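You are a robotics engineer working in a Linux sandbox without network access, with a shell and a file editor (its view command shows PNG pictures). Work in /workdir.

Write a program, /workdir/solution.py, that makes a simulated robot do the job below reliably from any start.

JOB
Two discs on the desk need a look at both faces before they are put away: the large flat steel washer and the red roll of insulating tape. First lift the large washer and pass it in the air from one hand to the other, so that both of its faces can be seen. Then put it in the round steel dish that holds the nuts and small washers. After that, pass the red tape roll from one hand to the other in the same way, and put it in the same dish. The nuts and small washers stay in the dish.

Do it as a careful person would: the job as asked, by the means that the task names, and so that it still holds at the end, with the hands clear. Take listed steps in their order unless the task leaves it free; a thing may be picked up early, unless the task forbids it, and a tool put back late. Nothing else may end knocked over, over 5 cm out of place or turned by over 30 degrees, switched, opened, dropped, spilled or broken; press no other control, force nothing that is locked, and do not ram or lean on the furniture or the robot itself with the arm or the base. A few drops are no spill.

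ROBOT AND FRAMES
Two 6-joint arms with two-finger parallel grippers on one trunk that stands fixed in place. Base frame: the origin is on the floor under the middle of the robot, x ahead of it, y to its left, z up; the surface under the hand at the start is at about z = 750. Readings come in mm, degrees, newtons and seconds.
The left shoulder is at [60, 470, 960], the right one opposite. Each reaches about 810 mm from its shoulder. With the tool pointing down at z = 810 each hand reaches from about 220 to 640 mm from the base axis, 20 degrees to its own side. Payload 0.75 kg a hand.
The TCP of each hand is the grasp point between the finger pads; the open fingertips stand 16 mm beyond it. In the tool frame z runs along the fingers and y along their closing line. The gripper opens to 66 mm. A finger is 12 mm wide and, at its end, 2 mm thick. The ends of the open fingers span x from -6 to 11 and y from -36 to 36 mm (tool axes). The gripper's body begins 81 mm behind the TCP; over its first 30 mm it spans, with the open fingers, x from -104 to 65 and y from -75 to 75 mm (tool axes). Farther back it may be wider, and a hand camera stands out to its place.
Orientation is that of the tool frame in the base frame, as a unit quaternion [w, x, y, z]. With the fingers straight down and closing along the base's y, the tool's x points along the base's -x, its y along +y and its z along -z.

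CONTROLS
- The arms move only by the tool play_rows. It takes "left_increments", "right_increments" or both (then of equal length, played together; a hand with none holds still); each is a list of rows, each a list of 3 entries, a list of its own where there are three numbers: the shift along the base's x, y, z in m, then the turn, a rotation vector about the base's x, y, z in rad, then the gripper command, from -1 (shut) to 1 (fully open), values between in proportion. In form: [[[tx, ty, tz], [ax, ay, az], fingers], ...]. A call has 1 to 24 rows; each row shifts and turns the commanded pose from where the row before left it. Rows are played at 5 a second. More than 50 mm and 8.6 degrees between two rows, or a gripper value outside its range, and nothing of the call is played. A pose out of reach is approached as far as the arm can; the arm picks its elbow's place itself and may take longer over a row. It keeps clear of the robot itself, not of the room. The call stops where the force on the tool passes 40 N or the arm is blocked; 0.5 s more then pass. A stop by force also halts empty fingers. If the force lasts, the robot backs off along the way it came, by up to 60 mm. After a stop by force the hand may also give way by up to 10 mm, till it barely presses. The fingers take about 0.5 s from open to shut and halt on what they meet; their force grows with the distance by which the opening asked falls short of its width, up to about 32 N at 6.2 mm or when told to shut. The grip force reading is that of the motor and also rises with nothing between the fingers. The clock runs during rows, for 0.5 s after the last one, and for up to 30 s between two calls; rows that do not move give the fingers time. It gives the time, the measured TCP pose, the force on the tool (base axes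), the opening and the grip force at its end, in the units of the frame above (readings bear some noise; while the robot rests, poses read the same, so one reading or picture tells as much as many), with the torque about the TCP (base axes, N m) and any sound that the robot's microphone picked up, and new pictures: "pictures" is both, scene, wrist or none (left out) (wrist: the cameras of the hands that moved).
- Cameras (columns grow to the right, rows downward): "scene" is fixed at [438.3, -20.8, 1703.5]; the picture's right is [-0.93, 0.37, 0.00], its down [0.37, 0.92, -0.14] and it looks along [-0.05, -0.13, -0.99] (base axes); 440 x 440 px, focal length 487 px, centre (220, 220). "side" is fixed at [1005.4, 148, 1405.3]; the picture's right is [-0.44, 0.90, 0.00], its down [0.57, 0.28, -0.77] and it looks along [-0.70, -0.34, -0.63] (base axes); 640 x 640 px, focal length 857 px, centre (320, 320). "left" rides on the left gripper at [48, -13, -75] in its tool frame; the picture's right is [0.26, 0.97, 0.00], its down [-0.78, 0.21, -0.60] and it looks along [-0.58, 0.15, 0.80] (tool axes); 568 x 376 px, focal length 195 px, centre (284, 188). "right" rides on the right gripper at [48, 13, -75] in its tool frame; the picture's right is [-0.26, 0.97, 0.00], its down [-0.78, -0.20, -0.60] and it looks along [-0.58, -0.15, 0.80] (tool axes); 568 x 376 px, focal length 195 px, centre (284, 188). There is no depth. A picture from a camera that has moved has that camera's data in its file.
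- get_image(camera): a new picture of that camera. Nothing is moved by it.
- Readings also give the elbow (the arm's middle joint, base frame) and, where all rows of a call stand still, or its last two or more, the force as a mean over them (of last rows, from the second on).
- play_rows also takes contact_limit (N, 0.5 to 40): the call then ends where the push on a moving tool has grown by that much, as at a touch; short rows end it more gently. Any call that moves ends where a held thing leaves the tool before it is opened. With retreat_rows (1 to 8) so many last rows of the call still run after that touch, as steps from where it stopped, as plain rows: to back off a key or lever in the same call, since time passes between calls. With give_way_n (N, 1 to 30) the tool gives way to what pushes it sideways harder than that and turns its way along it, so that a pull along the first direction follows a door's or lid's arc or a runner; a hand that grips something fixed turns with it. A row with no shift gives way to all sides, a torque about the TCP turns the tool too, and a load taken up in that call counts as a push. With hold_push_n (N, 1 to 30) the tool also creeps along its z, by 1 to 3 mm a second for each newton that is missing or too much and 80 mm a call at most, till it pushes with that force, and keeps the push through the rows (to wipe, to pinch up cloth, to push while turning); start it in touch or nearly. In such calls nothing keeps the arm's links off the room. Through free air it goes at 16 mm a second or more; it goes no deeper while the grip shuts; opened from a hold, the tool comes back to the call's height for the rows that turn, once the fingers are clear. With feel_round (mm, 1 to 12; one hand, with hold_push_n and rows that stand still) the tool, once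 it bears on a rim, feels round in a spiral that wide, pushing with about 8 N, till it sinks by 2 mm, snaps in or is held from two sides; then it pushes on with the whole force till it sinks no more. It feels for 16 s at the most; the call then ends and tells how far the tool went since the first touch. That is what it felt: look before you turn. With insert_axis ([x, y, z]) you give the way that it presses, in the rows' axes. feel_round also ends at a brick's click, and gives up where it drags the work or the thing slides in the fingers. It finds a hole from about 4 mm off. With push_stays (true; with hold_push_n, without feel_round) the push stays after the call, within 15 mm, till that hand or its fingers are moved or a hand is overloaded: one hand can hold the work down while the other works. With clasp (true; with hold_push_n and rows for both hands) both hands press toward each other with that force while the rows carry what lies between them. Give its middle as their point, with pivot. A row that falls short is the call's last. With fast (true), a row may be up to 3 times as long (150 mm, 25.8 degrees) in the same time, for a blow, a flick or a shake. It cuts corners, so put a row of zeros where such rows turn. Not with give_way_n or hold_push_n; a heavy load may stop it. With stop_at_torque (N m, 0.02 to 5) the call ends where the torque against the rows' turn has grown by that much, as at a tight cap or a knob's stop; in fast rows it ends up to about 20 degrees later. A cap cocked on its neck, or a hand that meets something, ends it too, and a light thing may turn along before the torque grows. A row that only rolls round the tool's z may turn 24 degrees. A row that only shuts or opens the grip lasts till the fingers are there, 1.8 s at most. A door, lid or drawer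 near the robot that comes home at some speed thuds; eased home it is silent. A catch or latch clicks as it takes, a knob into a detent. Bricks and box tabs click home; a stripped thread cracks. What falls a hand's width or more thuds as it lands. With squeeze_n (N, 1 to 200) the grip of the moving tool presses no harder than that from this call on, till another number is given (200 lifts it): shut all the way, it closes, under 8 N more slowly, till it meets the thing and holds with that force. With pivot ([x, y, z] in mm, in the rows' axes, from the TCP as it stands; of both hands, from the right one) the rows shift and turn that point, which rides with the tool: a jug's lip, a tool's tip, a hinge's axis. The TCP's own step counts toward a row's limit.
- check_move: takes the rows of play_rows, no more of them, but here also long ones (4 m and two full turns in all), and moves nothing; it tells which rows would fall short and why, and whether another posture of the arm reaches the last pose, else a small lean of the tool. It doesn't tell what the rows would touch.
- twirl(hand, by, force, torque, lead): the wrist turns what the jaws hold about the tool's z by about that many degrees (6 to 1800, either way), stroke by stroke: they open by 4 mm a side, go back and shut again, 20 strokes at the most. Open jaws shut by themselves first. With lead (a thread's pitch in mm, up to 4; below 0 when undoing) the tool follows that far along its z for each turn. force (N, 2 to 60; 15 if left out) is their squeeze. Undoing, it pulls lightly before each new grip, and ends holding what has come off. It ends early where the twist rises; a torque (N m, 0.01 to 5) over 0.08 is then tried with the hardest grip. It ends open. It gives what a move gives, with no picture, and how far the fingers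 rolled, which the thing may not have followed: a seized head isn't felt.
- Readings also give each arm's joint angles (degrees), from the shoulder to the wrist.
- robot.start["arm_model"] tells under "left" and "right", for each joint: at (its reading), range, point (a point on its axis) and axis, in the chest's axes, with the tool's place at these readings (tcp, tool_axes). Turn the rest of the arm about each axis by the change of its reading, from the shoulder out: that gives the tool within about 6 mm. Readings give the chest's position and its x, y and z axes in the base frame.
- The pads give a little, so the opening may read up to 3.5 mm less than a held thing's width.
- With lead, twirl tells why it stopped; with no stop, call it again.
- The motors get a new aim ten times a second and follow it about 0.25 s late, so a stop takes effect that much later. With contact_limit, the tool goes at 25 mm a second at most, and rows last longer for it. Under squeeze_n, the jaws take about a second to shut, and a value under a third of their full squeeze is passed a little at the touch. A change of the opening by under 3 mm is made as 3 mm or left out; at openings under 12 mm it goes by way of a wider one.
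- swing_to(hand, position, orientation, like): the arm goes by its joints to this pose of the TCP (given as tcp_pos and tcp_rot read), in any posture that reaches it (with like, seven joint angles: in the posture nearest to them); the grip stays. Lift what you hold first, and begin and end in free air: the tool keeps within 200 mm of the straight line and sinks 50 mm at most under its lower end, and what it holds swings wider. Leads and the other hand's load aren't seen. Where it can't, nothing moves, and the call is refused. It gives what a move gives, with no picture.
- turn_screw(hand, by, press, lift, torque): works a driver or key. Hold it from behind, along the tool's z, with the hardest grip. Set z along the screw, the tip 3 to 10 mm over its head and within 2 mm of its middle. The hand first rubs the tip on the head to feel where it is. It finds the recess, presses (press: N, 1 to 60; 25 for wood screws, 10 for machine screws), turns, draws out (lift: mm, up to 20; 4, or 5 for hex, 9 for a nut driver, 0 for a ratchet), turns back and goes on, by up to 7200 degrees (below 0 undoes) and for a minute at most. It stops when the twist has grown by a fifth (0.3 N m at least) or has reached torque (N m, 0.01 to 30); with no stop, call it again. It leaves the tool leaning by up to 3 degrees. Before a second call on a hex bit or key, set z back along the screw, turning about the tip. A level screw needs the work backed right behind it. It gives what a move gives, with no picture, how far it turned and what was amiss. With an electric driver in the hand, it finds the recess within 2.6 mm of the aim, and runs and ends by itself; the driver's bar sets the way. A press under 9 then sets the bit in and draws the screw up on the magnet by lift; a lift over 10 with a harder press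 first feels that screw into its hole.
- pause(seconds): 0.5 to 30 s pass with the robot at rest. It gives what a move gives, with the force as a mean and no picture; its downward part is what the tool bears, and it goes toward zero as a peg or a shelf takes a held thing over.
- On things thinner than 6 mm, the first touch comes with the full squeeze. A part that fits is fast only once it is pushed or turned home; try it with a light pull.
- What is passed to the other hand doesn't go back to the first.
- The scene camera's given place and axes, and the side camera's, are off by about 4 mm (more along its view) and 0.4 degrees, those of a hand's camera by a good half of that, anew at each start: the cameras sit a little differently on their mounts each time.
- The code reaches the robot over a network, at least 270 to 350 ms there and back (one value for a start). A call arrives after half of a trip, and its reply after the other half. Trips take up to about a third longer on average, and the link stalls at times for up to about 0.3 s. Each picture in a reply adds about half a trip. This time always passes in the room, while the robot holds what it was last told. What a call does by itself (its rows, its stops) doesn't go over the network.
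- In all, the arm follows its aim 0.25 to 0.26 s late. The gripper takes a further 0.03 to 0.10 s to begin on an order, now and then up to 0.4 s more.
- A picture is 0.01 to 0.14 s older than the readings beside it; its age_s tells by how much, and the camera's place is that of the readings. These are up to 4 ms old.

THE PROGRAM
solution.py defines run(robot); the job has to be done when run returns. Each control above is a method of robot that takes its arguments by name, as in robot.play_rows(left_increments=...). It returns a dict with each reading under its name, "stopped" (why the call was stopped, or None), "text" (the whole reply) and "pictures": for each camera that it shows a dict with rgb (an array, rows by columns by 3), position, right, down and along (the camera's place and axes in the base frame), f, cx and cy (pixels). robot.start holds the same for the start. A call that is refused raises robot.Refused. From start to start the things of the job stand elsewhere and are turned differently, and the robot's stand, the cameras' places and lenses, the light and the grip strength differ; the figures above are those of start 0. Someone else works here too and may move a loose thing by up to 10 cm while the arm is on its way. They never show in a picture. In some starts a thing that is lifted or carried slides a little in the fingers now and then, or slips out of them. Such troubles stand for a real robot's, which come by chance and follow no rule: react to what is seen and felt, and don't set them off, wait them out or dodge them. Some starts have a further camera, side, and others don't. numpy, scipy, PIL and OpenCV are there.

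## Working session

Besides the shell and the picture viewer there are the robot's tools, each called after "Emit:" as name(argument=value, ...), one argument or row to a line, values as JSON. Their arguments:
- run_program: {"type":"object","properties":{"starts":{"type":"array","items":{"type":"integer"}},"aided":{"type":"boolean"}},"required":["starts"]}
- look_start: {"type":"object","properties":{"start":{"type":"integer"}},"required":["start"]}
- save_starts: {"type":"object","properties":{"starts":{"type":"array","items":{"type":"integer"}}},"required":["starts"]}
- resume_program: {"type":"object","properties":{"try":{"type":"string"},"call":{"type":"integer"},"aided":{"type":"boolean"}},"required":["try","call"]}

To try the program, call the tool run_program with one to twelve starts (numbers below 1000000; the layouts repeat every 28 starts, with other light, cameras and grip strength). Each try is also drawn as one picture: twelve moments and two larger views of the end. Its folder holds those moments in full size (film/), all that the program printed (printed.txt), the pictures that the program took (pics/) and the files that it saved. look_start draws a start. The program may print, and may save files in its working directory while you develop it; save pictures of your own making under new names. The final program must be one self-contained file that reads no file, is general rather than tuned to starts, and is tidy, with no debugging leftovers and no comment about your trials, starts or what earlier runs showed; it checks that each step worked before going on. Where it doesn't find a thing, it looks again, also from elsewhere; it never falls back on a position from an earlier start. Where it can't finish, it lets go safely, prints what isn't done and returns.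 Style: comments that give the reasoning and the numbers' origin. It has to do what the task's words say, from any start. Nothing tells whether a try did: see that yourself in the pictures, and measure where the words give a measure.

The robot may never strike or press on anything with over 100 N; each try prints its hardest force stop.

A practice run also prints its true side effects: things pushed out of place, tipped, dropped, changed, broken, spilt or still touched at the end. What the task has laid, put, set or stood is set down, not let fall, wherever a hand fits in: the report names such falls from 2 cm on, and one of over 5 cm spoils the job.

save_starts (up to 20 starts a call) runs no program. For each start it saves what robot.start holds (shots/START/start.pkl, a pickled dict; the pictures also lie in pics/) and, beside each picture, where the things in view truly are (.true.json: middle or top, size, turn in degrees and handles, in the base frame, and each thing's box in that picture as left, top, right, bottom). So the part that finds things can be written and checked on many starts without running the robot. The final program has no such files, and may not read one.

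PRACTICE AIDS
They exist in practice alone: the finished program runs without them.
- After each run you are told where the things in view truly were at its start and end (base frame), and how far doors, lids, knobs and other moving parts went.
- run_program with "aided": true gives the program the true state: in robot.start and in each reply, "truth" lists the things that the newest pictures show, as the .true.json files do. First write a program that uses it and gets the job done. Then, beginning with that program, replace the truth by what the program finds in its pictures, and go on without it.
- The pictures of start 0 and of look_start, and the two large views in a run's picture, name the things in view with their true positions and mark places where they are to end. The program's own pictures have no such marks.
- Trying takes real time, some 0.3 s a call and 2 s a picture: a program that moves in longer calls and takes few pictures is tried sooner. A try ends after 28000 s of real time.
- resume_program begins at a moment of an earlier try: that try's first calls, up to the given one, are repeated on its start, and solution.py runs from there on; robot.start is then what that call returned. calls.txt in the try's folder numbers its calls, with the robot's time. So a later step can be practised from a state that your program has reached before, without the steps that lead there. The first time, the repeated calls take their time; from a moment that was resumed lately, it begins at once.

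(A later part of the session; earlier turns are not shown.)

```bash
cd /workdir && cat src/10_geom.py src/20_vis.py
```

```text
import copy
from collections import namedtuple
from itertools import product

import cv2
import numpy as np
from scipy.ndimage import map_coordinates
from scipy.optimize import least_squares
from scipy.spatial.transform import Rotation

# ---------------------------------------------------------------- the things
# Lengths are in mm and angles in degrees throughout.
DESK = 750.0
UP = np.array([0.0, 0.0, 1.0])

Disc = namedtuple("Disc", "name outer hole thick")      # two radii and the thickness
WASHER = Disc("large washer", 33.5, 15.5, 4.0)
TAPE = Disc("red tape roll", 31.0, 16.8, 19.0)
DISH = Disc("steel dish", 74.0, 0.0, 42.0)
CHAMFER = 0.6           # of the washer's edges
CORE = 20.6             # outer radius of the tape's card core
DISH_DEPTH = 28.0       # from its rim to its floor
DISH_FLOOR = 55.0       # the floor's radius


# ------------------------------------------------------------------ geometry
def unit(v):
    v = np.asarray(v, float)
    return v / np.linalg.norm(v)


def turn(axis, degrees):
    return Rotation.from_rotvec(unit(axis) * np.radians(degrees)).as_matrix()


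def rotvec(matrix):
    return Rotation.from_matrix(matrix).as_rotvec()


def angle(a, b):
    return np.degrees(np.arccos(np.clip(unit(a) @ unit(b), -1, 1)))


def least_turn(a, b):
    """The smallest rotation that takes direction a to direction b."""
    axis = np.cross(a, b)
    return turn(axis, angle(a, b)) if np.linalg.norm(axis) > 1e-9 else np.eye(3)


def plane_axes(normal):
    """Two unit vectors in the plane; for a level one, the base's x and y."""
    u = unit(np.cross([0.0, 1.0, 0.0] if abs(normal[1]) < 0.9 else UP, normal))
    return u, np.cross(normal, u)


def circle(centre, normal, radius, count):
    """Points on a circle, and the outward direction at each."""
    u, v = plane_axes(normal)
    t = np.linspace(0, 2 * np.pi, count, endpoint=False)[:, None]
    out = np.cos(t) * u + np.sin(t) * v
    return centre + radius * out, out


def hull(disc, centre, normal, margin=0.0):
    """Points round both faces of a disc; centre and normal are those of one face."""
    face = circle(centre, normal, disc.outer + margin, 24)[0]
    return np.vstack([face, face - disc.thick * normal])


X, Y, Z = np.eye(3)
DOWN = np.diag([-1.0, 1.0, -1.0])   # the tool's axes with the fingers straight down


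# ------------------------------------------------------------------- pictures
class View:
    """One picture with its pinhole camera, in the base's or a tool's frame."""

    def __init__(self, picture, position=None, axes=None):
        self.position = np.array(picture["position"] if position is None else position, float)
        self.axes = (np.column_stack([picture[k] for k in ("right", "down", "along")])
                     if axes is None else axes)
        self.f = picture["f"]
        self.centre = np.array([picture["cx"], picture["cy"]])
        # A slight blur evens out the grain. Colour shares don't depend on the
        # exposure; the 20 added keeps them quiet in the black parts.
        self.rgb = cv2.GaussianBlur(picture["rgb"].astype(np.float32), (0, 0), 0.7)
        r, g, b = self.rgb.transpose(2, 0, 1)
        total = r + g + b + 20
        self.light = np.log(total)
        self.warm = (r - b) / total     # wood about 0.25, steel about 0
        self.red = (r - g) / total      # tape about 0.35, wood about 0.12
        # Shares shift a blurred edge toward its darker side; this one doesn't.
        self.red_edge = (r - 1.35 * g) / cv2.GaussianBlur(total, (0, 0), 6)
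        self.free = np.ones(r.shape, np.float32)    # 0 where a finger hides the view

    def project(self, points):
        c = (np.asarray(points) - self.position) @ self.axes
        return self.centre + self.f * c[..., :2] / np.maximum(c[..., 2:], 1e-3)

    def on_level(self, pixels, z):
        """Where the rays through these pixels meet a level plane."""
        rays = np.column_stack([(pixels - self.centre) / self.f, np.ones(len(pixels))]) @ self.axes.T
        return self.position + rays * (z - self.position[2]) / rays[:, 2:]

    def sample(self, image, pixels, outside=np.nan):
        return map_coordinates(image, [pixels[..., 1] - 0.5, pixels[..., 0] - 0.5],
                               order=1, cval=outside)

    def shows(self, pixels):
        return self.sample(self.free, pixels, 0.0) > 0.99

    def hide(self, points):
        """Leave out the part of the picture that a convex thing covers."""
        hull = cv2.convexHull(np.round(self.project(points) - 0.5).astype(np.int32))
        cv2.fillConvexPoly(self.free, hull, 0.0)

    def flatten(self, image, points):
        """The image's values at points in space; NaN where they can't be seen."""
        pixels = self.project(points)
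        return np.where(self.shows(pixels), self.sample(image, pixels), np.nan).astype(np.float32)


CELL = 2.0      # of a search grid; about one pixel of the scene camera


def grid(centre, normal, half_u, half_v):
    u, v = plane_axes(normal)
    a = np.arange(-half_u, half_u + 1, CELL)[:, None, None]
    b = np.arange(-half_v, half_v + 1, CELL)[None, :, None]
    return centre + a * u + b * v


def sector_means(flat, r_from, r_to, sectors=12):
    """Around every cell, the mean in each sector of a band (NaN if mostly hidden)."""
    n = int(np.ceil(r_to / CELL))
    a, b = np.mgrid[-n:n + 1, -n:n + 1] * CELL
    band = (np.hypot(a, b) >= r_from) & (np.hypot(a, b) <= r_to)
    index = ((np.arctan2(b, a) / (2 * np.pi) + 0.5) * sectors).astype(int) % sectors
    seen, values = np.isfinite(flat).astype(np.float32), np.nan_to_num(flat)
    means = []
    for k in range(sectors):
        kernel = (band & (index == k)).astype(np.float32)
        kernel /= kernel.sum()
        share = cv2.filter2D(seen, -1, kernel, borderType=cv2.BORDER_CONSTANT)
        total = cv2.filter2D(values, -1, kernel, borderType=cv2.BORDER_CONSTANT)
        means.append(np.where(share > 0.6, total / np.maximum(share, 0.6), np.nan))
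    return np.array(means)


def all_round(contrast, least=6):
    """Mean of the weaker half of the visible sectors: only a round thing scores."""
    count = np.isfinite(contrast).sum(0)
    ordered = np.sort(np.nan_to_num(contrast, nan=9.0), axis=0)
    weak = np.arange(len(contrast))[:, None, None] < (count + 1) // 2
    return np.where(count >= least, (ordered * weak).sum(0) / np.maximum(weak.sum(0), 1), -1.0)


def search(view, thing, points, not_near=()):
    """Where on a grid of points the thing's upper face fits best, and how well."""
    if thing is WASHER:         # a grey band, with wood both inside and outside
        flat = view.flatten(view.warm, points)
        band = sector_means(flat, 19, 30)
        contrast = np.minimum(sector_means(flat, 37, 44) - band,
                              1.5 * (sector_means(flat, 0, 11, 1) - band))
    elif thing is TAPE:         # a red band; its red side may show outside the face
        flat = view.flatten(view.red, points)
        contrast = sector_means(flat, 22, 29) - np.fmax(
            sector_means(flat, 8, 16),
            0.25 * sector_means(flat, 33, 38) + 0.75 * sector_means(flat, 44, 50))
    else:                       # the dish: a grey disc on wood, perhaps with the tape in it
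        flat = view.flatten(np.where(view.red > 0.18, 0, view.warm), points)
        inside = np.maximum(sector_means(flat, 58, 71), sector_means(flat, 15, 55))
        contrast = sector_means(flat, 77, 88) - inside
    return best_cell(points, all_round(contrast), not_near)


def newcomer(view, before, points, not_near):
    """Where a fixed camera's picture has changed most over a disc's width, and how much.

    This finds a disc however it has fallen. The pictures' grain stays under 0.08.
    """
    change = np.log((view.rgb + 7) / (before.rgb + 7))
    change = np.linalg.norm(change - np.median(change, axis=(0, 1)), axis=2)
    flat = before.flatten(np.clip(change - 0.08, 0, 0.3), points)
    return best_cell(points, sector_means(np.nan_to_num(flat), 0, 30, 1)[0], not_near)


def best_cell(points, score, not_near):
    for place in not_near:
        score[np.linalg.norm((points - place)[..., :2], axis=-1) < 30] = -1
    best = np.unravel_index(np.nanargmax(score), score.shape)
    return points[best], score[best]
```

```bash
cd /workdir && cat src/25_hand.py src/30_arm.py
```

```text
# ------------------------------------------------------- the cameras on the hands
# A fingertip's outline in the tool frame, as the hand camera shows it: the two
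# corners of its end, and the slopes of the two edges that run back from them.
TIP_Z = 16.0
TIP_CORNERS_X = (8.6, -1.6)
TIP_X = float(np.mean(TIP_CORNERS_X))
NEAR_EDGE, FAR_EDGE = np.array([0.22, 0.387, -1.0]), np.array([-0.343, 0.089, -1.0])


def finger_outline(side, opening, length):
    mirror = np.array([1.0, side, 1.0])
    near, far = (np.array([x, opening / 2, TIP_Z]) for x in TIP_CORNERS_X)
    return np.array([near + length * NEAR_EDGE, near, far, far + length * FAR_EDGE]) * mirror


def outline_points(view, side, opening):
    """Pixels along a finger's outline, and the outward direction at each."""
    corners = view.project(finger_outline(side, opening, 22.0))
    share = np.linspace(0.15, 0.85, 10)[:, None]
    pixels, normals = [], []
    for a, b in zip(corners[:-1], corners[1:]):
        normal = unit([b[1] - a[1], a[0] - b[0]])
        normal *= np.sign(normal @ (a - corners.mean(0)))
        pixels.append(a + share * (b - a))
        normals.append(np.tile(normal, (len(share), 1)))
    return np.vstack(pixels), np.vstack(normals)


def find_mount(view, opening):
    """The camera's true place on the tool, from where it shows the open fingertips.

    A mount is off by about 2 mm, which would go straight into every aim.
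    Returns None if the black fingers don't stand out from what is behind them.
    """
    given, bright = view.position.copy(), view.rgb[..., 0]
    shifts = np.stack(np.meshgrid(*[np.arange(-18, 19)] * 2), -1).reshape(-1, 1, 2)
    steps = np.arange(-3, 3.01, 0.25)
    edges = []
    for side in (-1, 1):
        pixels, normals = outline_points(view, side, opening)
        rise = (view.sample(bright, pixels + shifts + 1.5 * normals)
                - view.sample(bright, pixels + shifts - 1.5 * normals))
        pixels = pixels + shifts[np.clip(rise, -30, 30).mean(1).argmax()]
        profile = view.sample(bright, pixels[:, None] + steps[:, None] * normals[:, None])
        weight = np.clip(np.gradient(profile, axis=1), 0, None) ** 4 + 1e-9
        edges.append(pixels + (weight @ steps / weight.sum(1))[:, None] * normals)

    def misses(offset):
        view.position = given + offset
        found = [outline_points(view, side, opening) for side in (-1, 1)]
        return np.concatenate([((e - p) * n).sum(1) for e, (p, n) in zip(edges, found)])

    fit = least_squares(misses, np.zeros(3), loss="cauchy", f_scale=0.5)
    view.position = given
    good = np.mean(abs(fit.fun) < 0.8) > 0.8 and np.linalg.norm(fit.x) < 10
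    return given + fit.x if good else None


def hide_fingers(view, opening):
    height, width = view.free.shape
    for side in (-1, 1):
        outline = view.project(finger_outline(side, opening, 50.0))
        ends = [outline[k] + 400 * unit(outline[k] - outline[j]) for k, j in ((3, 2), (0, 1))]
        corner = [width / 2 + side * 2 * width, 3 * height]
        polygon = np.vstack([outline, ends[0], corner, ends[1]])
        cv2.fillPoly(view.free, [np.round(polygon - 0.5).astype(np.int32)], 0.0)
    view.free = cv2.erode(view.free, np.ones((3, 3), np.uint8))


# ------------------------------------------------------------ the pose of a disc
# centre and normal are those of the face toward the camera; share is the part
# of the disc's outline, as far as it is in view, that the picture bears out.
Fit = namedtuple("Fit", "centre normal share count")
RAYS = 72       # points on each of the two circles


def wall_shows(view, disc, centre, normal):
    """For each point of the outer, then the inner circle: is the side wall in view?"""
    out = circle(centre, normal, 1.0, RAYS)[1]
    sideways = out @ (view.position - centre)
    return np.concatenate([sideways > disc.outer, sideways < disc.hole])


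def edge_points(disc, centre, normal, walls):
    """The edges that a disc shows (edges x points x 3), and the way off its face."""
    if disc is DISH:    # only its rim
        points, away = circle(centre, normal, disc.outer, 2 * RAYS)
        return points[None], away
    out = circle(centre, normal, 1.0, RAYS)[1]
    away, outer = np.vstack([out, -out]), np.repeat([True, False], RAYS)
    if disc is TAPE:    # where the red ends: the side wall is red too, the core is not
        edges = [(np.where(outer, disc.outer, CORE), np.where(outer & walls, disc.thick, 0.0))]
    else:               # the end of the flat face, and the outline beyond chamfer and wall
        radius = np.where(outer, disc.outer, disc.hole)
        edges = [(radius - np.where(outer, CHAMFER, -CHAMFER), np.zeros(2 * RAYS)),
                 (radius, np.where(walls, disc.thick - CHAMFER, CHAMFER))]
    return np.array([centre + r[:, None] * np.vstack([out, out]) - d[:, None] * normal
                     for r, d in edges]), away


def edge_pixels(view, disc, centre, normal, walls):
    points, away = edge_points(disc, centre, normal, walls)
    pixels = view.project(points)
    along = view.project(points[0] + np.cross(normal, away)) - pixels[0]
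    across = along[:, ::-1] * [1, -1] / np.linalg.norm(along, axis=1, keepdims=True)
    across *= np.sign(((view.project(points[0] + away) - pixels[0]) * across).sum(1))[:, None]
    return pixels, across


def edge_strength(view, disc, pixels, across, span):
    """How clearly the face ends at these pixels; about 1 for a plain edge."""
    def step(image, half=span):
        return (view.sample(image, pixels + half * across, 0.0)
                - view.sample(image, pixels - half * across, 0.0))
    if disc is TAPE:
        return np.maximum(-step(view.red_edge), 0) / 0.1 * np.clip(-step(view.red, 3.0) / 0.08, 0, 1)
    if disc is DISH:    # its polished rim is full of bright and dark lines, but all are grey
        return np.maximum(step(view.warm), 0) / 0.1
    # Steel is told from wood by its colour and from the other hand by its brightness.
    return np.hypot(step(view.light) / 0.3, step(view.warm) / 0.1)


def fit_disc(view, disc, centre, normal, lean):
    """Fit the disc's pose to its edges, from a guess good to a few pixels.

    lean is how many degrees the guessed normal may be off.
    """
    u, v = plane_axes(normal)
    state = np.array([*centre, 0.0, 0.0])

    def pose(x):
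        return x[:3], unit(normal + np.radians(x[3]) * u + np.radians(x[4]) * v)

    for reach in (7.0, 5.0, 3.5, 2.5, 2.0):
        walls = wall_shows(view, disc, *pose(state))
        pixels, across = edge_pixels(view, disc, *pose(state), walls)
        middle = pixels.mean(0)
        steps = np.arange(-reach - 2, reach + 2.01, 0.25)
        line = middle[:, None] + steps[:, None] * across[:, None]
        strength = edge_strength(view, disc, line, across[:, None], 1.0)
        peak = np.zeros(strength.shape, bool)
        peak[:, 1:-1] = (strength[:, 1:-1] > strength[:, :-2]) & (strength[:, 1:-1] >= strength[:, 2:])
        peak &= strength > np.maximum(0.4 * strength.max(1, keepdims=True), 0.25)
        peak &= view.shows(line + 1.5 * across[:, None]) & view.shows(line - 1.5 * across[:, None])
        # Each edge takes the nearest peak; a peak that two edges want goes to the nearer.
        expected = ((pixels - middle) * across).sum(2)
        gaps = np.where(peak, abs(steps - expected[..., None]), np.inf)
        found, gap = steps[gaps.argmin(2)], gaps.min(2)
        in_view = view.shows(middle + 2 * across) & view.shows(middle - 2 * across)
        used = in_view & (gap < reach) & ((found != found[::-1]) | (gap <= gap[::-1]))
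        if used.any(0).sum() < 25:
            return Fit(*pose(state), 0.0, 0)

        def misses(x):
            model = view.project(edge_points(disc, *pose(x), walls)[0])
            return found - ((model - middle) * across).sum(2)

        state = least_squares(lambda x: np.concatenate([misses(x)[used], x[3:] / lean]),
                              state, loss="cauchy", f_scale=reach / 4, max_nfev=30).x
    # The dish is about 1 mm out of round, which is up to two pixels.
    count = int((used & (abs(misses(state)) < (2.0 if disc is DISH else 1.0))).any(0).sum())
    return Fit(*pose(state), count / in_view.sum(), count)


def guesses(view, disc, centre, normal, spread):
    """The three places within spread of a guess at which the disc's edges fit best."""
    ray = unit(centre - view.position)
    two_pixels = 2.0 * np.linalg.norm(centre - view.position) / view.f
    side = np.arange(-spread, spread + 0.01, two_pixels)
    u, v = plane_axes(normal)
    lateral = (side[:, None, None] * u + side[None, :, None] * v).reshape(-1, 3)
    places, scores = [], []
    for depth in np.arange(-2, 3) * min(spread / 2.5, 7.0):
        middle = centre + depth * ray
        walls = wall_shows(view, disc, middle, normal)
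        across = edge_pixels(view, disc, middle, normal, walls)[1][::2]
        points = edge_points(disc, middle, normal, walls)[0].mean(0)[::2]
        pixels = view.project(points + lateral[:, None])
        seen = view.shows(pixels + 2 * across) & view.shows(pixels - 2 * across)
        strength = np.minimum(edge_strength(view, disc, pixels, across, 1.8), 1.0) * seen
        places.append(middle + lateral)
        scores.append(strength.sum(1) / (seen.sum(1) + 15))
    places, scores = np.vstack(places), np.concatenate(scores)
    for _ in range(3):
        place = places[scores.argmax()]
        yield place
        scores[np.linalg.norm(np.cross(places - place, ray), axis=1) < 5] = -1


def locate(view, disc, centre, normal, spread, lean=4.0):
    """The disc's pose if it is within about spread of the guess, else None."""
    best = None
    for place in guesses(view, disc, centre, normal, spread):
        fit = fit_disc(view, disc, place, normal, lean)
        if fit.share > 0.62 and fit.count > 40 and angle(fit.normal, normal) < 3 * lean + 3:
            if best is None or fit.share > best.share:
                best = fit
            if fit.share > 0.9:
                break
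    return best


def locate_fallen(views, disc, place):
    """The pose of a disc near a place, at any tilt up to about 70 degrees, or None.

    One view can't tell a tilt from its mirror image, so a second has to bear it out.
    """
    centre = np.array([*place[:2], DESK + disc.thick + 15])
    best = None
    for tilt, count in ((0, 1), (22, 6), (42, 10), (60, 12)):
        for k in range(count):
            first = locate(views[0], disc, centre, turn(Z, 360 * k / count) @ turn(X, tilt) @ UP, 30, 7.0)
            second = first and locate(views[1], disc, first.centre, first.normal, 12, 2.5)
            if second and (best is None or first.share * second.share > best.share):
                best = Fit((first.centre + second.centre) / 2, unit(first.normal + second.normal),
                           first.share * second.share, first.count + second.count)
        if best and best.share > 0.9:
            break
    return best if best and best.share > 0.62 else None    # the other disc gives up to 0.55


# ------------------------------------------------------------------- the arms
# Link lengths as robot.start["arm_model"] gives them; the left arm mirrors the right.
SIDE = {"left": -1.0, "right": 1.0}
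OTHER = {"left": "right", "right": "left"}
UPPER_ARM, FOREARM, WRIST_TO_TCP = np.hypot(300.0, 60.0), 300.0, 199.8
ELBOW_BEND = np.degrees(np.arctan2(60.0, 300.0))
TOOL_AXES = np.array([[0, 0, 1.0], [0, 1.0, 0], [-1.0, 0, 0]])
FULL_OPENING = 66.0
# From shoulder to wrist. The links add up to 606, but near full stretch the
# joints' friction reads as 40 N at the tool, which stops every move.
REACH = 565.0
# Friction lets each joint trail its command by about this many degrees, either
# way. At the shoulder that is 10 mm at the tool, so every move leads by it.
PLAY = np.array([0.1, 1.0, 0.5, 0.2, 0.25, 0.1])


class Trouble(Exception):
    """A step didn't work; the message says what was seen or felt."""


class NotSeen(Trouble):
    """A hand's camera doesn't show a thing where it was expected."""


def shoulder(hand):
    return np.array([60.0, -470.0 * SIDE[hand], 960.0])


def forward(hand, q):
    s = SIDE[hand]
    waist = turn(Z, s * q[0])
    elbow = shoulder(hand) + UPPER_ARM * waist @ turn(Y, q[1] + ELBOW_BEND) @ Z
    forearm = waist @ turn(Y, q[1] + q[2] - 90)
    axes = forearm @ turn(X, s * q[3]) @ turn(Y, q[4]) @ turn(X, s * q[5]) @ TOOL_AXES
    return elbow + FOREARM * forearm[:, 0] + WRIST_TO_TCP * axes[:, 2], axes


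def inverse(hand, position, axes):
    """The six joint angles for a pose, with the elbow up and the wrist bent down."""
    s = SIDE[hand]
    wrist = position - WRIST_TO_TCP * axes[:, 2] - shoulder(hand)
    far = min(np.linalg.norm(wrist), UPPER_ARM + FOREARM - 0.1)
    rise = np.degrees(np.arccos((UPPER_ARM ** 2 + far ** 2 - FOREARM ** 2) / (2 * UPPER_ARM * far)))
    bend = np.degrees(np.arccos((far ** 2 - UPPER_ARM ** 2 - FOREARM ** 2) / (2 * UPPER_ARM * FOREARM)))
    waist = np.degrees(np.arctan2(wrist[1], wrist[0]))
    q1, q2 = angle(wrist, Z) - rise - ELBOW_BEND, bend + ELBOW_BEND
    rest = (turn(Z, waist) @ turn(Y, q1 + q2 - 90)).T @ axes @ TOOL_AXES.T
    a, b, c = Rotation.from_matrix(rest).as_euler("XYX", degrees=True)
    return np.array([s * waist, q1, q2, s * a, b, s * c])


def pulled_in(hand, position, axes):
    """The position, drawn level toward the shoulder if it overstretches the arm."""
    wrist = position - WRIST_TO_TCP * axes[:, 2] - shoulder(hand)
    level = wrist * [1, 1, 0]
    excess = np.linalg.norm(level) - np.sqrt((REACH + 8) ** 2 - wrist[2] ** 2)
    return position - max(excess, 0.0) * unit(level)


def steps_between(start, end, step, degrees):
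    return max(1, int(np.ceil(max(np.linalg.norm(end[0] - start[0]) / step,
                                  np.degrees(np.linalg.norm(rotvec(end[1] @ start[1].T))) / degrees))))


class Arm:
    """One arm: its readings, its moves and its camera."""

    def __init__(self, rig, hand):
        self.rig, self.hand = rig, hand
        self.lead = np.zeros(6)     # where each command stands within its joint's play
        self.opening = FULL_OPENING  # as last commanded
        position, axes = self.pose
        camera = View(rig.reply["pictures"][hand])
        self.camera_axes = axes.T @ camera.axes
        self.mount = axes.T @ (camera.position - position)
        self.calibrated = False
        self.view()

    @property
    def pose(self):
        w, x, y, z = self.rig.reply[self.hand + "_tcp_rot"]
        return (np.array(self.rig.reply[self.hand + "_tcp_pos"], float),
                Rotation.from_quat([x, y, z, w]).as_matrix())

    @property
    def joints(self):
        return inverse(self.hand, *self.pose)

    @property
    def width(self):
        return self.rig.reply[self.hand + "_grip_width"]

    def holds(self, disc):
        """Are the fingers shut on the disc's wall? The pads give by up to 3.5 mm,
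        and a flat pad stands some mm off the wall of the hole."""
        return self.opening == 0 and -4 < self.width - (disc.outer - disc.hole) < 6

    def line(self, position, axes, step=30.0):
        """Joint angles along the straight way to a pose."""
        start, start_axes = self.pose
        position = pulled_in(self.hand, position, axes)
        count = steps_between(self.pose, (position, axes), step, 6.0)
        swing = rotvec(axes @ start_axes.T)
        poses = [(start + t * (position - start), Rotation.from_rotvec(t * swing).as_matrix() @ start_axes)
                 for t in np.linspace(0, 1, count + 1)[1:]]
        return [inverse(self.hand, pulled_in(self.hand, *pose), pose[1]) for pose in poses]

    def arc(self, position, axes):
        """Joint angles for a long way: all turn evenly, which keeps them within their
        ranges, except that the tool is kept from dipping on the way."""
        position = pulled_in(self.hand, position, axes)
        start, end = self.joints, inverse(self.hand, position, axes)
        count = max(steps_between(self.pose, (position, axes), 35.0, 6.0),
                    int(np.ceil(abs(end - start).max() / 7.0)))
        path = []
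        for t in np.linspace(0, 1, count + 1)[1:]:
            place, turned = forward(self.hand, start + t * (end - start))
            place[2] = max(place[2], (1 - t) * self.pose[0][2] + t * position[2])
            path.append(inverse(self.hand, pulled_in(self.hand, place, turned), turned))
        return path

    def rows(self, path):
        """Rows that take the joints along a path, each led by its play."""
        before = self.joints
        aim = forward(self.hand, before + self.lead)
        grip = 2 * self.opening / FULL_OPENING - 1
        rows = []
        for q in path:
            # A wish of a quarter degree takes up all of the play; noise takes up little.
            self.lead = np.clip(self.lead + 8 * PLAY * (q - before), -PLAY, PLAY)
            new = forward(self.hand, q + self.lead)
            parts = steps_between(aim, new, 48.0, 8.3)      # a row's limits
            rows += [[((new[0] - aim[0]) / (1000 * parts)).tolist(),
                      (rotvec(new[1] @ aim[1].T) / parts).tolist(), grip]] * parts
            before, aim = q, new
        return rows

    def still(self):
        return [[0.0, 0.0, 0.0], [0.0, 0.0, 0.0], 2 * self.opening / FULL_OPENING - 1]

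    def move(self, position, axes, step=30.0, look=False, **options):
        self.rig.play({self: self.line(position, axes, step)}, look, **options)

    def shift(self, offset, step=30.0, look=False):
        position, axes = self.pose
        self.move(position + offset, axes, step, look)

    def travel(self, position, axes, look=False):
        self.rig.play({self: self.arc(position, axes)}, look)

    def press(self, force, seconds=1.2):
        """Creep along the fingers till they push with this force."""
        self.rig.play({self: []}, True, still=round(5 * seconds), hold_push_n=force)

    def fingers(self, opening, look=False):
        self.opening = opening
        self.rig.play({self: []}, look, still=3)

    def view(self):
        """The hand camera's newest picture, in the tool's frame."""
        view = View(self.rig.picture(self.hand), self.mount, self.camera_axes)
        if not self.calibrated and self.width > 30 and self.opening > 30:
            mount = find_mount(view, self.width)
            if mount is not None:
                self.mount = view.position = mount
                self.calibrated = True
        hide_fingers(view, self.width)
        return view

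    def view_in_base(self):
        view, (position, axes) = self.view(), self.pose
        view.position, view.axes = position + axes @ view.position, axes @ view.axes
        return view


class Rig:
    """The robot, with its newest readings."""

    def __init__(self, robot):
        self.robot, self.reply = robot, robot.start
        self.arms = {hand: Arm(self, hand) for hand in SIDE}

    def play(self, paths, look=False, still=1, **options):
        """Play the arms' paths together; the still rows let the soft joints come to rest."""
        rows = {arm: arm.rows(path) for arm, path in paths.items()}
        count = max(len(r) for r in rows.values()) + still
        rows = {arm: r + [arm.still()] * (count - len(r)) for arm, r in rows.items()}
        for first in range(0, count, 24):
            call = {arm.hand + "_increments": r[first:first + 24] for arm, r in rows.items()}
            if look and first + 24 >= count:
                call["pictures"] = "wrist"
            try:
                self.reply = self.robot.play_rows(**call, **options)
            except self.robot.Refused as refusal:
                raise Trouble(f"a move was refused: {refusal}") from refusal
            if self.reply["stopped"]:
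                for arm in paths:
                    arm.lead = np.zeros(6)
                raise Trouble(self.reply["stopped"])

    def picture(self, camera):
        """A picture taken since the last move."""
        pictures = self.reply.setdefault("pictures", {})
        if camera not in pictures:
            pictures[camera] = self.robot.get_image(camera=camera)["pictures"][camera]
        return pictures[camera]
```

```bash
cd /workdir && cat src/40_plan.py
```

```text
# ------------------------------------------------------------------- planning
# Both discs are held by the ring's wall, one finger in the hole: the washer is
# wider than the gripper opens, and the far wall stays free for the other hand.
# A grip's side (+1 or -1) tells which way along the tool's y the disc's centre lies.
TIP = np.array([TIP_X, 0.0, TIP_Z])     # between the fingers' ends, in the tool frame
OPENING = 35.0          # leaves 8 mm or more on either side of a wall
FREE_DEPTH = {WASHER: 7.0, TAPE: 11.0}  # of the fingertips, for a disc that isn't on the desk
LEANS = np.array([turn(Y, -degrees) for degrees in range(61)])
# Leaning the tool outward adds reach. At these leans the hand camera still
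# clears the desk by 35 mm, and the fingers clear the dish's rim.
PICK_LEAN, DISH_LEAN = 30, 38
# Leaning fingers meet the thin washer with one corner only, so it wants a more upright hand.
GOOD_LEAN = {WASHER: 12, TAPE: PICK_LEAN}
# Boxes round the hand in the tool frame: fingertips, fingers, camera, body.
HAND = np.array([[[-10, -30, -10], [14, 30, 16]], [[-30, -55, -81], [30, 55, -10]],
                 [[25, -38, -81], [70, 38, -58]], [[-104, -75, -200], [65, 75, -81]]], float)
# Obstacles are rows of x, y, z and the room wanted round that point. It covers the
# errors of hand and camera, and is larger for things that might be tall and tip over.
ROOM_KNOWN, ROOM_CLUTTER = 15.0, 35.0
BESIDE_DISH = 130.0     # from its centre: its radius, a disc's, and 20 mm for the errors

Stance = namedtuple("Stance", "axes side lean cost")     # axes: of the tool before it leans
Way = namedtuple("Way", "stance end cost")


def mid_wall(disc):
    return (disc.outer + disc.hole) / 2


def grip_point(disc, side, depth):
    """The centre of a disc's face in the tool frame, with the fingertips that far past it."""
    return TIP + side * mid_wall(disc) * Y - depth * Z


def upright(hand, point, yaw=0.0):
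    """The tool pointing down, its closing line across the arm, then turned by yaw."""
    way = point - shoulder(hand)
    return turn(Z, np.degrees(np.arctan2(way[1], way[0])) + yaw) @ DOWN


def parking(hand):
    """A place for the TCP that is out of the fixed cameras' view of the desk's middle."""
    return np.array([330.0, -540.0 * SIDE[hand], 1020.0])


def lean_for(hand, tip, axes):
    """By how many degrees the tool has to lean outward for its fingertips to reach a point."""
    wrists = tip - LEANS @ (TIP + WRIST_TO_TCP * Z) @ axes.T
    near = np.linalg.norm(wrists - shoulder(hand), axis=1) <= REACH
    return int(near.argmax()) if near.any() else len(LEANS) - 1


def least_lean(hand, point):
    return lean_for(hand, point, upright(hand, point))


def missing_room(obstacles, tip, axes):
    local = ((obstacles[:, :3] - tip) @ axes + TIP)[:, None]
    outside = np.maximum(np.maximum(HAND[:, 0] - local, local - HAND[:, 1]), 0)
    return (obstacles[:, 3:] - np.linalg.norm(outside, axis=2)).max(initial=0.0)


def rate_stance(hand, disc, centre, axes, side, obstacles):
    """A stance with its cost: 1 for a degree of lean, 2 for a mm of missing room."""
    tip = centre - side * mid_wall(disc) * axes[:, 1] - disc.thick * UP
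    lean = lean_for(hand, tip, axes)
    cost = lean + 2 * missing_room(obstacles, tip, axes @ LEANS[lean])
    return Stance(axes, side, lean, cost + 10 * max(lean - PICK_LEAN, 0))


def best_stance(hand, disc, centre, obstacles, to_pass):
    """How best to turn the hand to a disc that lies on the desk.

    For the pass the hand tips toward the other one. With the disc on the side that then
    goes down, the ring hangs on the finger in its hole; the thin washer needs that most.
    """
    def cost(stance):
        hangs = stance.side == -SIDE[hand] or not to_pass
        return stance.cost + (0 if hangs else 40 if disc is WASHER else 10)

    return min((rate_stance(hand, disc, centre, upright(hand, centre, yaw), side, obstacles)
                for yaw in sorted(range(-90, 91, 15), key=abs) for side in (1, -1)), key=cost)


def best_way(hand, disc, centre, obstacles, least_x):
    """The straight way on which this hand best slides a disc toward the other one.

    The finger in the hole leads and the ring trails, so the way runs along the
    closing line. It keeps beyond least_x, clear of the desk's edge.
    """
    def gap(place):
        return np.linalg.norm(obstacles[:, :2] - place[:2], axis=1).min(initial=999) - disc.outer

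    ways = []
    for yaw in range(-90, 91, 6):
        axes = upright(hand, centre, yaw)
        for side in (1, -1):
            stance = rate_stance(hand, disc, centre, axes, side, obstacles)
            worst = stance.cost
            for length in range(10, 330, 10):
                end = centre - side * length * axes[:, 1]
                worst = max(worst, rate_stance(hand, disc, end, axes, side, obstacles).cost)
                if (worst > stance.cost + 25 or end[0] < min(least_x, centre[0])
                        or gap(end) < min(gap(centre), ROOM_KNOWN)):
                    break
                # What is left beyond the other hand's upright reach: 4 mm are a degree of lean.
                beyond = max(np.linalg.norm((end - shoulder(OTHER[hand]))[:2]) - REACH, 0) / 4
                left = beyond + 3 * max(beyond - GOOD_LEAN[disc] / 2, 0)
                if length >= 30:
                    ways.append(Way(stance, end, left + length / 8 + worst))
    return min(ways, key=lambda way: way.cost, default=None)


def ground(points, places):
    """The height of what is under each point: the desk, the dish's bowl or a disc."""
    height = np.full(len(points), DESK)
    for thing, centre in places.items():
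        far = np.linalg.norm(points[:, :2] - centre[:2], axis=1)
        hollow = np.interp(far, [DISH_FLOOR - 3, DISH.outer - 8], [DISH_DEPTH, 0]) if thing is DISH else 0
        height = np.where(far < thing.outer + 4, np.maximum(height, centre[2] - hollow), height)
    return height


def free_stance(hand, disc, fit, places, bystanders, missed):
    """How best to grip a disc that lies tilted or on other things: (cost, axes, side).

    The closing line stays in the disc's plane, and the tool may lean about that line.
    missed holds the directions, from the disc's centre, of walls that have been tried in vain.
    """
    fingers = np.vstack([finger_outline(side, OPENING + 4, length)[[0, 3]]
                         for side in (-1, 1) for length in range(0, 61, 6)])
    fronts = np.array([[x, y, high[2]] for low, high in HAND[2:]
                       for x in np.linspace(low[0], high[0], 9) for y in np.linspace(low[1], high[1], 7)])
    options = []
    for yaw, side, lean in product(range(-90, 91, 15), (1, -1), range(-35, 46, 5)):
        axes = least_turn(UP, fit.normal) @ upright(hand, fit.centre, yaw) @ turn(Y, -lean)
        position = fit.centre - axes @ grip_point(disc, side, FREE_DEPTH[disc])
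        far = np.linalg.norm(position - WRIST_TO_TCP * axes[:, 2] - shoulder(hand))
        tilt = angle(axes[:, 2], -UP)
        # Fingertips may just touch; the camera and the body keep 12 mm off.
        sunk = [max((ground(p, places) - p[:, 2]).max() + room, 0)
                for p, room in ((position + fingers @ axes.T, 4), (position + fronts @ axes.T, 12))]
        cost = (max(lean, -2 * lean) / 3 + tilt / 3 + 3 * max(tilt - 45, 0) + abs(yaw) / 15
                + 5 * max(far - REACH, 0) + 4 * sunk[0] + 3 * sunk[1]
                + 2 * missing_room(bystanders, position + axes @ TIP, axes)
                + 8 * (side == SIDE[hand])
                + 25 * sum(angle(wall, -side * axes[:, 1]) < 25 for wall in missed))
        options.append((cost, axes, side))
    return min(options, key=lambda option: option[0])


def free_place(hands, disc, edge, obstacles):
    """A bare place for a disc on the desk that all these hands reach well."""
    def cost(place):
        gap = np.linalg.norm((obstacles[:, :3] - place)[:, :2], axis=1).min(initial=999)
        return (2 * max(disc.outer + ROOM_CLUTTER - gap, 0) + (edge + 170 - place[0]) / 10
                + sum(rate_stance(hand, disc, place, upright(hand, place), -SIDE[hand], obstacles).cost
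                      for hand in hands))

    return min((np.array([edge + x, y, DESK + disc.thick])
                for x in range(70, 171, 25) for y in range(-350, 351, 25)), key=cost)


def over_dish(dish, start, end):
    """By how much a straight way comes too near the dish.

    A disc that slips out of the fingers must not fall into it from a height.
    """
    way = np.linspace(start, end, 20) - dish
    return max(BESIDE_DISH - np.linalg.norm(way[:, :2], axis=1).min(), 0)


def pass_spot(start, dish, edge, obstacles):
    """Where a disc changes hands: near the middle between the shoulders, high enough for the
    hands' bodies to clear a bottle, and over bare desk well in from the edge, should it slip."""
    def cost(spot):
        gap = np.linalg.norm(obstacles[:, :2] - spot[:2], axis=1).min()
        inward = spot[0] - edge
        return (2 * max(70 - gap, 0) + 1.5 * over_dish(dish, start, spot) + max(200 - inward, 0)
                + max(110 - inward, 0) + abs(spot[0] - 400) / 2 + abs(spot[1]) / 2)

    return min((np.array([x, y, DESK + 235]) for x in range(340, 481, 10) for y in range(-80, 81, 10)),
               key=cost)


def dish_gate(start, dish, edge, obstacles, pose_at):
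    """The place beside the dish at which a disc comes down, from start.

    pose_at(place) gives the tool's pose with the disc there.
    """
    def cost(gate):
        position, axes = pose_at(gate)
        gap = np.linalg.norm(obstacles[:, :2] - gate[:2], axis=1).min()
        room = max(missing_room(obstacles, position + axes @ TIP + t * (dish - gate), axes)
                   for t in (0.0, 0.3, 0.6))
        return (np.linalg.norm((gate - start)[:2]) / 4 + 2 * over_dish(dish, start, gate) + 5 * room
                + max(50 - gap, 0) + max(edge + 110 - gate[0], 0) + angle(axes[:, 2], -UP))

    return min(circle(dish, UP, BESIDE_DISH, 36)[0], key=cost)


def dish_spot(hand, dish, side):
    """Where over the dish the disc's centre goes, and the upright tool's axes there.

    On the floor a disc may lie 22 mm off the middle. A far dish is filled at its
    near side; sideways, the disc makes way for the outer finger.
    """
    axes = upright(hand, dish)
    beyond = np.linalg.norm((dish - shoulder(hand))[:2]) - REACH
    return dish + np.clip(beyond / 5, 0, 19) * axes[:, 0] + side * 11 * axes[:, 1], axes


def dish_lean(hand, dish):
    return least_lean(hand, dish_spot(hand, dish, 0)[0] - 20 * UP)


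def choose_giver(centre, dish):
    """The hand that lifts a disc. The other one has to reach the dish, as the disc
    may not be passed back; a disc that is too far off is slid nearer instead."""
    def cost(hand):
        pick, place = least_lean(hand, centre), dish_lean(OTHER[hand], dish)
        return min(pick, PICK_LEAN + 10) + place / 2 + 10 * max(place - DISH_LEAN, 0)
    return min(SIDE, key=cost)


def desk_edge(view, inside):
    """The x of the desk's near edge: the first long line across, from an x on the desk."""
    points = grid(np.array([inside - 150, 0.0, DESK]), UP, 120, 300)
    flat = np.array([view.flatten(view.light, points) / 0.3, view.flatten(view.warm, points) / 0.1])
    step = np.ma.masked_invalid(np.linalg.norm(flat[:, 3:] - flat[:, :-3], axis=0))
    # The edge gives 0.5 and more, the wood's grain 0.1.
    lines = points[3:, 0, 0][np.ma.median(step, axis=1).filled(0) > 0.33]
    return lines.max() if len(lines) else inside - 35


def clutter(view, known, edge):
    """Points that other things on the desk may take up, from the scene camera's picture.

    Any small patch counts that is dark and not wood-coloured; large ones are the robot.
    One picture gives no heights, so a patch counts at all up to 110 mm, a small bottle's.
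    """
    for thing, centre in known.items():
        view.hide(hull(thing, centre, UP, 14.0))
    wood = view.warm > 0.1
    odd = ((view.warm < 0.4 * np.median(view.warm[wood]))
           & (view.light < np.median(view.light[wood]) - 0.2) & (view.free > 0))
    odd = cv2.morphologyEx(odd.astype(np.uint8), cv2.MORPH_OPEN, np.ones((2, 2), np.uint8))
    count, labels = cv2.connectedComponents(odd)
    points = [np.empty((0, 3))]
    for label in range(1, count):
        pixels = np.argwhere(labels == label)[:, ::-1] + 0.5
        if len(pixels) < 1500 and view.on_level(pixels, DESK)[:, 0].max() > edge + 8:
            points += [view.on_level(pixels, DESK + height) for height in (20, 50, 80, 110)]
    return np.unique(np.round(np.vstack(points) / 10) * 10, axis=0)
```

```bash
cd /workdir && cat src/50_skills.py
```

```text
# --------------------------------------------------------------------- skills
CARRY = DESK + 145.0    # fingertips this high pass over all that stands on the desk
# Pushes on the desk, in N: firm to take the washer, light to slide along. With the
# joints' friction on top, both stay under the 40 N that stop a move.
PICK_PUSH, SLIDE_PUSH = 6.0, 3.0
# A disc that falls on its edge rolls away, so it is carried no steeper than this and only
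# stood on edge in place. Some tilt is needed to reach the middle at that height.
CARRY_TILT = 30.0
# Over the dish a disc keeps this little above the rim: more than the readings are off
# in height, yet a slip there is a fall of less than 50 mm.
OVER_RIM = 14.0
LEAST_BITE = CHAMFER + 1.2      # fingers that are less deep would wedge the washer out


class Sight:
    """A thing's face, as one hand's camera finds it again and again on the way there.

    The tool truly points some degrees off its readings. The normal is kept as the
    readings have it, so that the tool can be squared to the thing. Where the thing is
    known to be level, that also tells the error, and the centre is corrected for it.
    """

    def __init__(self, arm, thing, centre, normal=None):
        self.arm, self.thing, self.centre = arm, thing, np.array(centre, float)
        self.level = normal is None
        self.normal = UP if self.level else normal
        self.seen = False

    def true(self, axes):
        return least_turn(self.normal, UP) @ axes if self.level else axes

    def local(self):
        """Centre and normal in the tool frame."""
        position, axes = self.arm.pose
        return self.true(axes).T @ (self.centre - position), axes.T @ self.normal

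    def look(self, view=None):
        view = view or self.arm.view()
        centre, normal = self.local()
        # At first the errors of one arm count, or of both where the other holds the thing.
        spread, lean = (12, 2.5) if self.seen else (25, 4.0) if self.level else (55, 5.0)
        fit = locate(view, self.thing, centre, normal, spread, lean)
        if fit is None and self.level:      # someone may have moved it, by up to 100 mm
            place = search(view, self.thing, grid(centre, normal, 170, 170))[0]
            fit = locate(view, self.thing, place, normal, 20)
        elif fit is None:
            fit = locate(view, self.thing, centre, normal, 40, 10.0)
        if fit is None:
            raise NotSeen(f"the {self.arm.hand} hand's camera doesn't find the {self.thing.name}")
        position, axes = self.arm.pose
        before = self.centre
        self.normal = unit(axes @ fit.normal + self.seen * self.normal)
        self.centre = position + self.true(axes) @ fit.centre
        # The way and the hand's turn were chosen for the old place.
        if self.level and np.linalg.norm((self.centre - before)[:2]) > (25 if self.seen else 40):
            raise Trouble(f"the {self.thing.name} is not where it was")
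        self.seen = True

    def pose_for(self, axes, point, normal):
        """The pose, near these axes, in which the face has this centre and normal in the
        tool frame."""
        axes = least_turn(axes @ normal, self.normal) @ axes
        return self.centre - self.true(axes) @ point, axes


def depth_in(centre, normal):
    """How far the fingertips' middle is past a face that is given in the tool frame."""
    return (centre - TIP) @ normal / -normal[2]


def bite(centre, normal):
    """The same for the fingertips' deeper corner."""
    return depth_in(centre, normal) + np.ptp(TIP_CORNERS_X) / 2 * abs(normal[0] / normal[2])


def leaned(sight, axes, point):
    """Upright axes, leaned enough to reach a pose at a level thing."""
    position, squared = sight.pose_for(axes, point, axes.T @ UP)
    return axes @ LEANS[lean_for(sight.arm.hand, position + squared @ TIP, squared)]


def straddle(sight, side, depth, posture, push=0.0):
    """Bring the open fingers down on both sides of a disc's wall, looking on the way.

    posture() gives the tool's axes, and the face's normal in the tool frame. With a
    push, the fingers go on from that depth till they bear on the desk.
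    """
    arm, disc = sight.arm, sight.thing

    def go(to, step, look=True):
        axes, normal = posture()
        arm.move(*sight.pose_for(axes, grip_point(disc, side, to), normal), step, look)

    def off_line():
        centre, normal = sight.local()
        return abs(centre - grip_point(disc, side, depth_in(centre, normal)))[:2].max()

    go(-40, 30)
    sight.look()
    for _ in range(5):
        go(-11, 12)
        sight.look()
        if off_line() < 4.5:    # half of the room that the fingers have
            break
    else:
        raise Trouble(f"the {arm.hand} hand doesn't get in line with the {disc.name}")
    for _ in range(2):      # the soft arm may stop some mm short
        go(depth, 8, look=not push)
        if push:
            arm.press(push)
        sight.look()
        if off_line() > 9:
            break
        if bite(*sight.local()) >= max(depth / 2, LEAST_BITE):
            return
    raise Trouble(f"the {arm.hand} hand's fingers didn't get round the {disc.name}'s wall")


def straddle_on_desk(sight, stance, push):
    """The washer is so thin that the fingers have to bear on the desk to span it."""
    disc = sight.thing

    def posture():
        axes = leaned(sight, stance.axes, grip_point(disc, stance.side, 0))
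        return axes, axes.T @ UP

    if disc is WASHER:
        straddle(sight, stance.side, disc.thick - 1, posture, push)
    else:
        straddle(sight, stance.side, disc.thick - 5, posture)


def hover(arm, disc, centre, stance):
    """Go high over a disc, and find it from there."""
    sight = Sight(arm, disc, centre)
    point = grip_point(disc, stance.side, 0)
    axes = leaned(sight, stance.axes, point)
    position = centre - axes @ point
    position += (CARRY - centre[2]) * (UP - 0.5 * axes[:, 2] * [1, 1, 0])
    arm.opening = OPENING
    arm.travel(position, axes, look=True)
    sight.look()
    return sight


def views_over(arm, place):
    """Two views of a place, from either side of the arm's line and 30 degrees apart."""
    axes = upright(arm.hand, place) @ LEANS[least_lean(arm.hand, place)]
    position = place + (CARRY - place[2]) * (UP - 0.5 * axes[:, 2] * [1, 1, 0])
    arm.opening = FULL_OPENING
    views = []
    for side in (1, -1):
        arm.travel(position + 55 * side * SIDE[arm.hand] * axes[:, 1], axes, look=True)
        views.append(arm.view_in_base())
    return views


def straddle_fallen(arm, disc, fit, axes, side):
    """Come to a disc that lies tilted or on other things, along the fingers' length."""
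    sight = Sight(arm, disc, fit.centre, fit.normal)
    normal = axes.T @ fit.normal
    back = (CARRY - fit.centre[2]) / -axes[2, 2]
    arm.opening = OPENING
    arm.travel(*sight.pose_for(axes, grip_point(disc, side, -back), normal), look=True)
    sight.look()
    straddle(sight, side, FREE_DEPTH[disc], lambda: (axes, normal))
    return sight


def rise(arm, look=False):
    position, axes = arm.pose
    if position[2] < CARRY:
        arm.move(np.array([*position[:2], CARRY + TIP_Z]), axes, look=look)


def withdraw(arm, length, look=False):
    """Draw the open fingers out slowly along their length. Where they point down the way is
    steeper, as the arm is slow to rise and would drag the disc along."""
    back = -arm.pose[1][:, 2]
    arm.shift(length * unit(back + (back[2] > 0.6) * UP), 10, look)


def shut_on(arm, disc):
    arm.fingers(0)
    if not arm.holds(disc):
        width = arm.width
        arm.fingers(OPENING)
        raise Trouble(f"the {arm.hand} hand shut to {width:.0f} mm, not on the {disc.name}'s wall")


def held(arm, disc, expected):
    """How a disc sits in the fingers now; it may have slid since it was last seen."""
    if not arm.holds(disc):
        raise Trouble(f"the {disc.name} is no longer in the {arm.hand} hand")
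    view = arm.view()
    return (locate(view, disc, expected.centre, expected.normal, 8)
            or locate(view, disc, expected.centre, expected.normal, 15, 10.0) or expected)


def lay_down(arm, disc, grip, centre):
    """Lay a held disc on the desk, with its upper face at a place, and let go."""
    axes = upright(arm.hand, centre)
    axes = least_turn(axes @ grip.normal, UP) @ axes
    axes = axes @ LEANS[lean_for(arm.hand, centre + axes @ (TIP - grip.centre), axes)]
    position = centre - axes @ grip.centre
    position[2] += disc.outer * np.linalg.norm(np.cross(axes @ grip.normal, UP))
    arm.travel(np.array([*position[:2], CARRY + TIP_Z]), axes)
    arm.move(position + 25 * UP, axes)      # more than the readings can be off
    arm.press(SLIDE_PUSH, seconds=3.5)
    arm.fingers(OPENING)
    withdraw(arm, 35)
    rise(arm)


def slide(sight, way):
    """Slide a disc over the desk with one finger in its hole; the fingers stay open."""
    arm, disc = sight.arm, sight.thing
    straddle_on_desk(sight, way.stance, SLIDE_PUSH)
    push = {"hold_push_n": SLIDE_PUSH} if disc is WASHER else {}
    ahead = -way.stance.side * way.stance.axes[:, 1]
    while (left := (way.end - sight.centre) @ ahead) > 8:
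        step = min(left + 4, 80.0) * ahead
        position, axes = arm.pose
        axes = axes @ LEANS[lean_for(arm.hand, position + step + axes @ TIP, axes)]
        before = sight.centre
        arm.move(position + step, axes, 12, look=True, **push)
        sight.centre = before + arm.pose[0] - position
        sight.look()
        if (sight.centre - before) @ ahead < np.linalg.norm(step) / 3:
            break                   # the next look at the desk tells how far it has come
    arm.shift(-6 * ahead, 6)        # off the wall, so that the finger doesn't lift it
    withdraw(arm, 35)
    rise(arm)


def facing(hand, tilt=90.0):
    """The tool pointing across to the other arm, one finger above the other."""
    return turn(X, tilt * SIDE[hand]) @ DOWN


def tipped(arm, grip, centre, tilt):
    """The pose that has a held disc at a place, tipped by so many degrees from lying flat."""
    axes = facing(arm.hand, tilt)
    axes = least_turn(axes @ grip.normal, -axes[:, 2]) @ axes
    return centre - axes @ grip.centre, axes


def offer(giver, disc, grip, spot):
    """Hold a disc out on edge, so that each hand's camera gets to see one of its faces.

    The fingers point a little upward, so that the ring's weight keeps it on them.
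    """
    if angle(giver.pose[1][:, 2], -UP) < 60:
        giver.travel(*tipped(giver, grip, spot - 25 * UP, CARRY_TILT))
    giver.travel(*tipped(giver, grip, spot, 97.0), look=True)
    return held(giver, disc, grip)


def level_out(taker, grip):
    """Turn a disc that was taken on edge back for carrying, where it is."""
    position, axes = taker.pose
    if angle(axes[:, 2], -UP) > 60:
        taker.travel(*tipped(taker, grip, position + axes @ grip.centre - 25 * UP, CARRY_TILT))


def take(taker, giver, disc, grip, lean):
    """Shut the taker on the free wall of an offered disc, leaning to it by so many degrees."""
    position, axes = giver.pose
    normal = -axes @ grip.normal
    sight = Sight(taker, disc, position + axes @ grip.centre + disc.thick * normal, normal)
    # The hands' y axes are opposed, so the same side gives the taker the other wall.
    side = np.sign(grip.centre[1])
    posture = facing(taker.hand), -LEANS[lean].T @ Z
    taker.opening = OPENING
    taker.travel(*sight.pose_for(posture[0], grip_point(disc, side, -90), posture[1]), look=True)
    sight.look()
    straddle(sight, side, 10 if disc is WASHER else 13, lambda: posture)
    shut_on(taker, disc)
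    return Fit(*sight.local(), 0.0, 0)


def put_in_dish(sight, disc, grip, edge, obstacles):
    """Bring a held disc down beside the dish, low over its rim, and set it down inside."""
    arm = sight.arm

    def spot(short=0.0):
        """The disc's place over the dish, or so much short of it."""
        place, axes = dish_spot(arm.hand, sight.centre, np.sign(grip.centre[1]))
        return place + short * axes[:, 0]

    def pose(place, height):
        """With the lowest of disc and fingertips that far over the rim, as level as the
        reach allows."""
        axes = upright(arm.hand, sight.centre)
        axes = least_turn(axes @ grip.normal, sight.normal) @ axes
        under = grip.centre - disc.thick * grip.normal
        axes = axes @ LEANS[lean_for(arm.hand, place - 15 * UP + axes @ (TIP - under), axes)]
        dip = max(disc.outer * np.linalg.norm(np.cross(axes @ grip.normal, sight.normal)),
                  bite(under, grip.normal))
        return place + (height + dip) * UP - sight.true(axes) @ under, axes

    gate = dish_gate(arm.pose[0] + arm.pose[1] @ grip.centre, sight.centre, edge, obstacles,
                     lambda place: pose(place, OVER_RIM))
    position, axes = pose(gate, OVER_RIM)
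    arm.travel(np.array([*position[:2], CARRY + TIP_Z]), axes)
    for _ in range(3):
        arm.move(position, axes, 20)
        if abs(arm.pose[0][2] - position[2]) < 4:
            break
    # From 25 mm short of the spot, the near half of the rim is in the picture.
    for _ in range(4):
        arm.move(*pose(spot(25), OVER_RIM), 15, look=True)
        grip = held(arm, disc, grip)
        view = arm.view()
        view.hide(hull(disc, grip.centre, grip.normal, 2.0))
        sight.look(view)
        if np.linalg.norm((pose(spot(25), OVER_RIM)[0] - arm.pose[0])[:2]) < 15:
            break
    else:
        raise Trouble(f"the {arm.hand} hand doesn't get over the dish")
    arm.move(*pose(spot(), OVER_RIM / 2), 10)
    # Aimed at the floor; the soft arm lets the disc stop on whatever lies there.
    arm.move(*pose(spot(), 2 - DISH_DEPTH), 7)
    if not arm.holds(disc):
        raise Trouble(f"the {disc.name} left the {arm.hand} hand early")
    arm.fingers(disc.outer - disc.hole + 11)
    withdraw(arm, 45, look=True)


def seen_in_dish(sight, disc):
    """Does the hand's camera show the disc lying inside the dish's rim?"""
    view = sight.arm.view()
    sight.look(view)
    rim, normal = sight.local()
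    # The nuts hold it some 7 mm off the floor.
    fit = locate(view, disc, rim + (7 + disc.thick - DISH_DEPTH) * normal, normal, 35, 8.0)
    return bool(fit and np.linalg.norm(np.cross(fit.centre - rim, normal)) < DISH.outer - disc.outer
                and (fit.centre - rim) @ normal < disc.thick)
```

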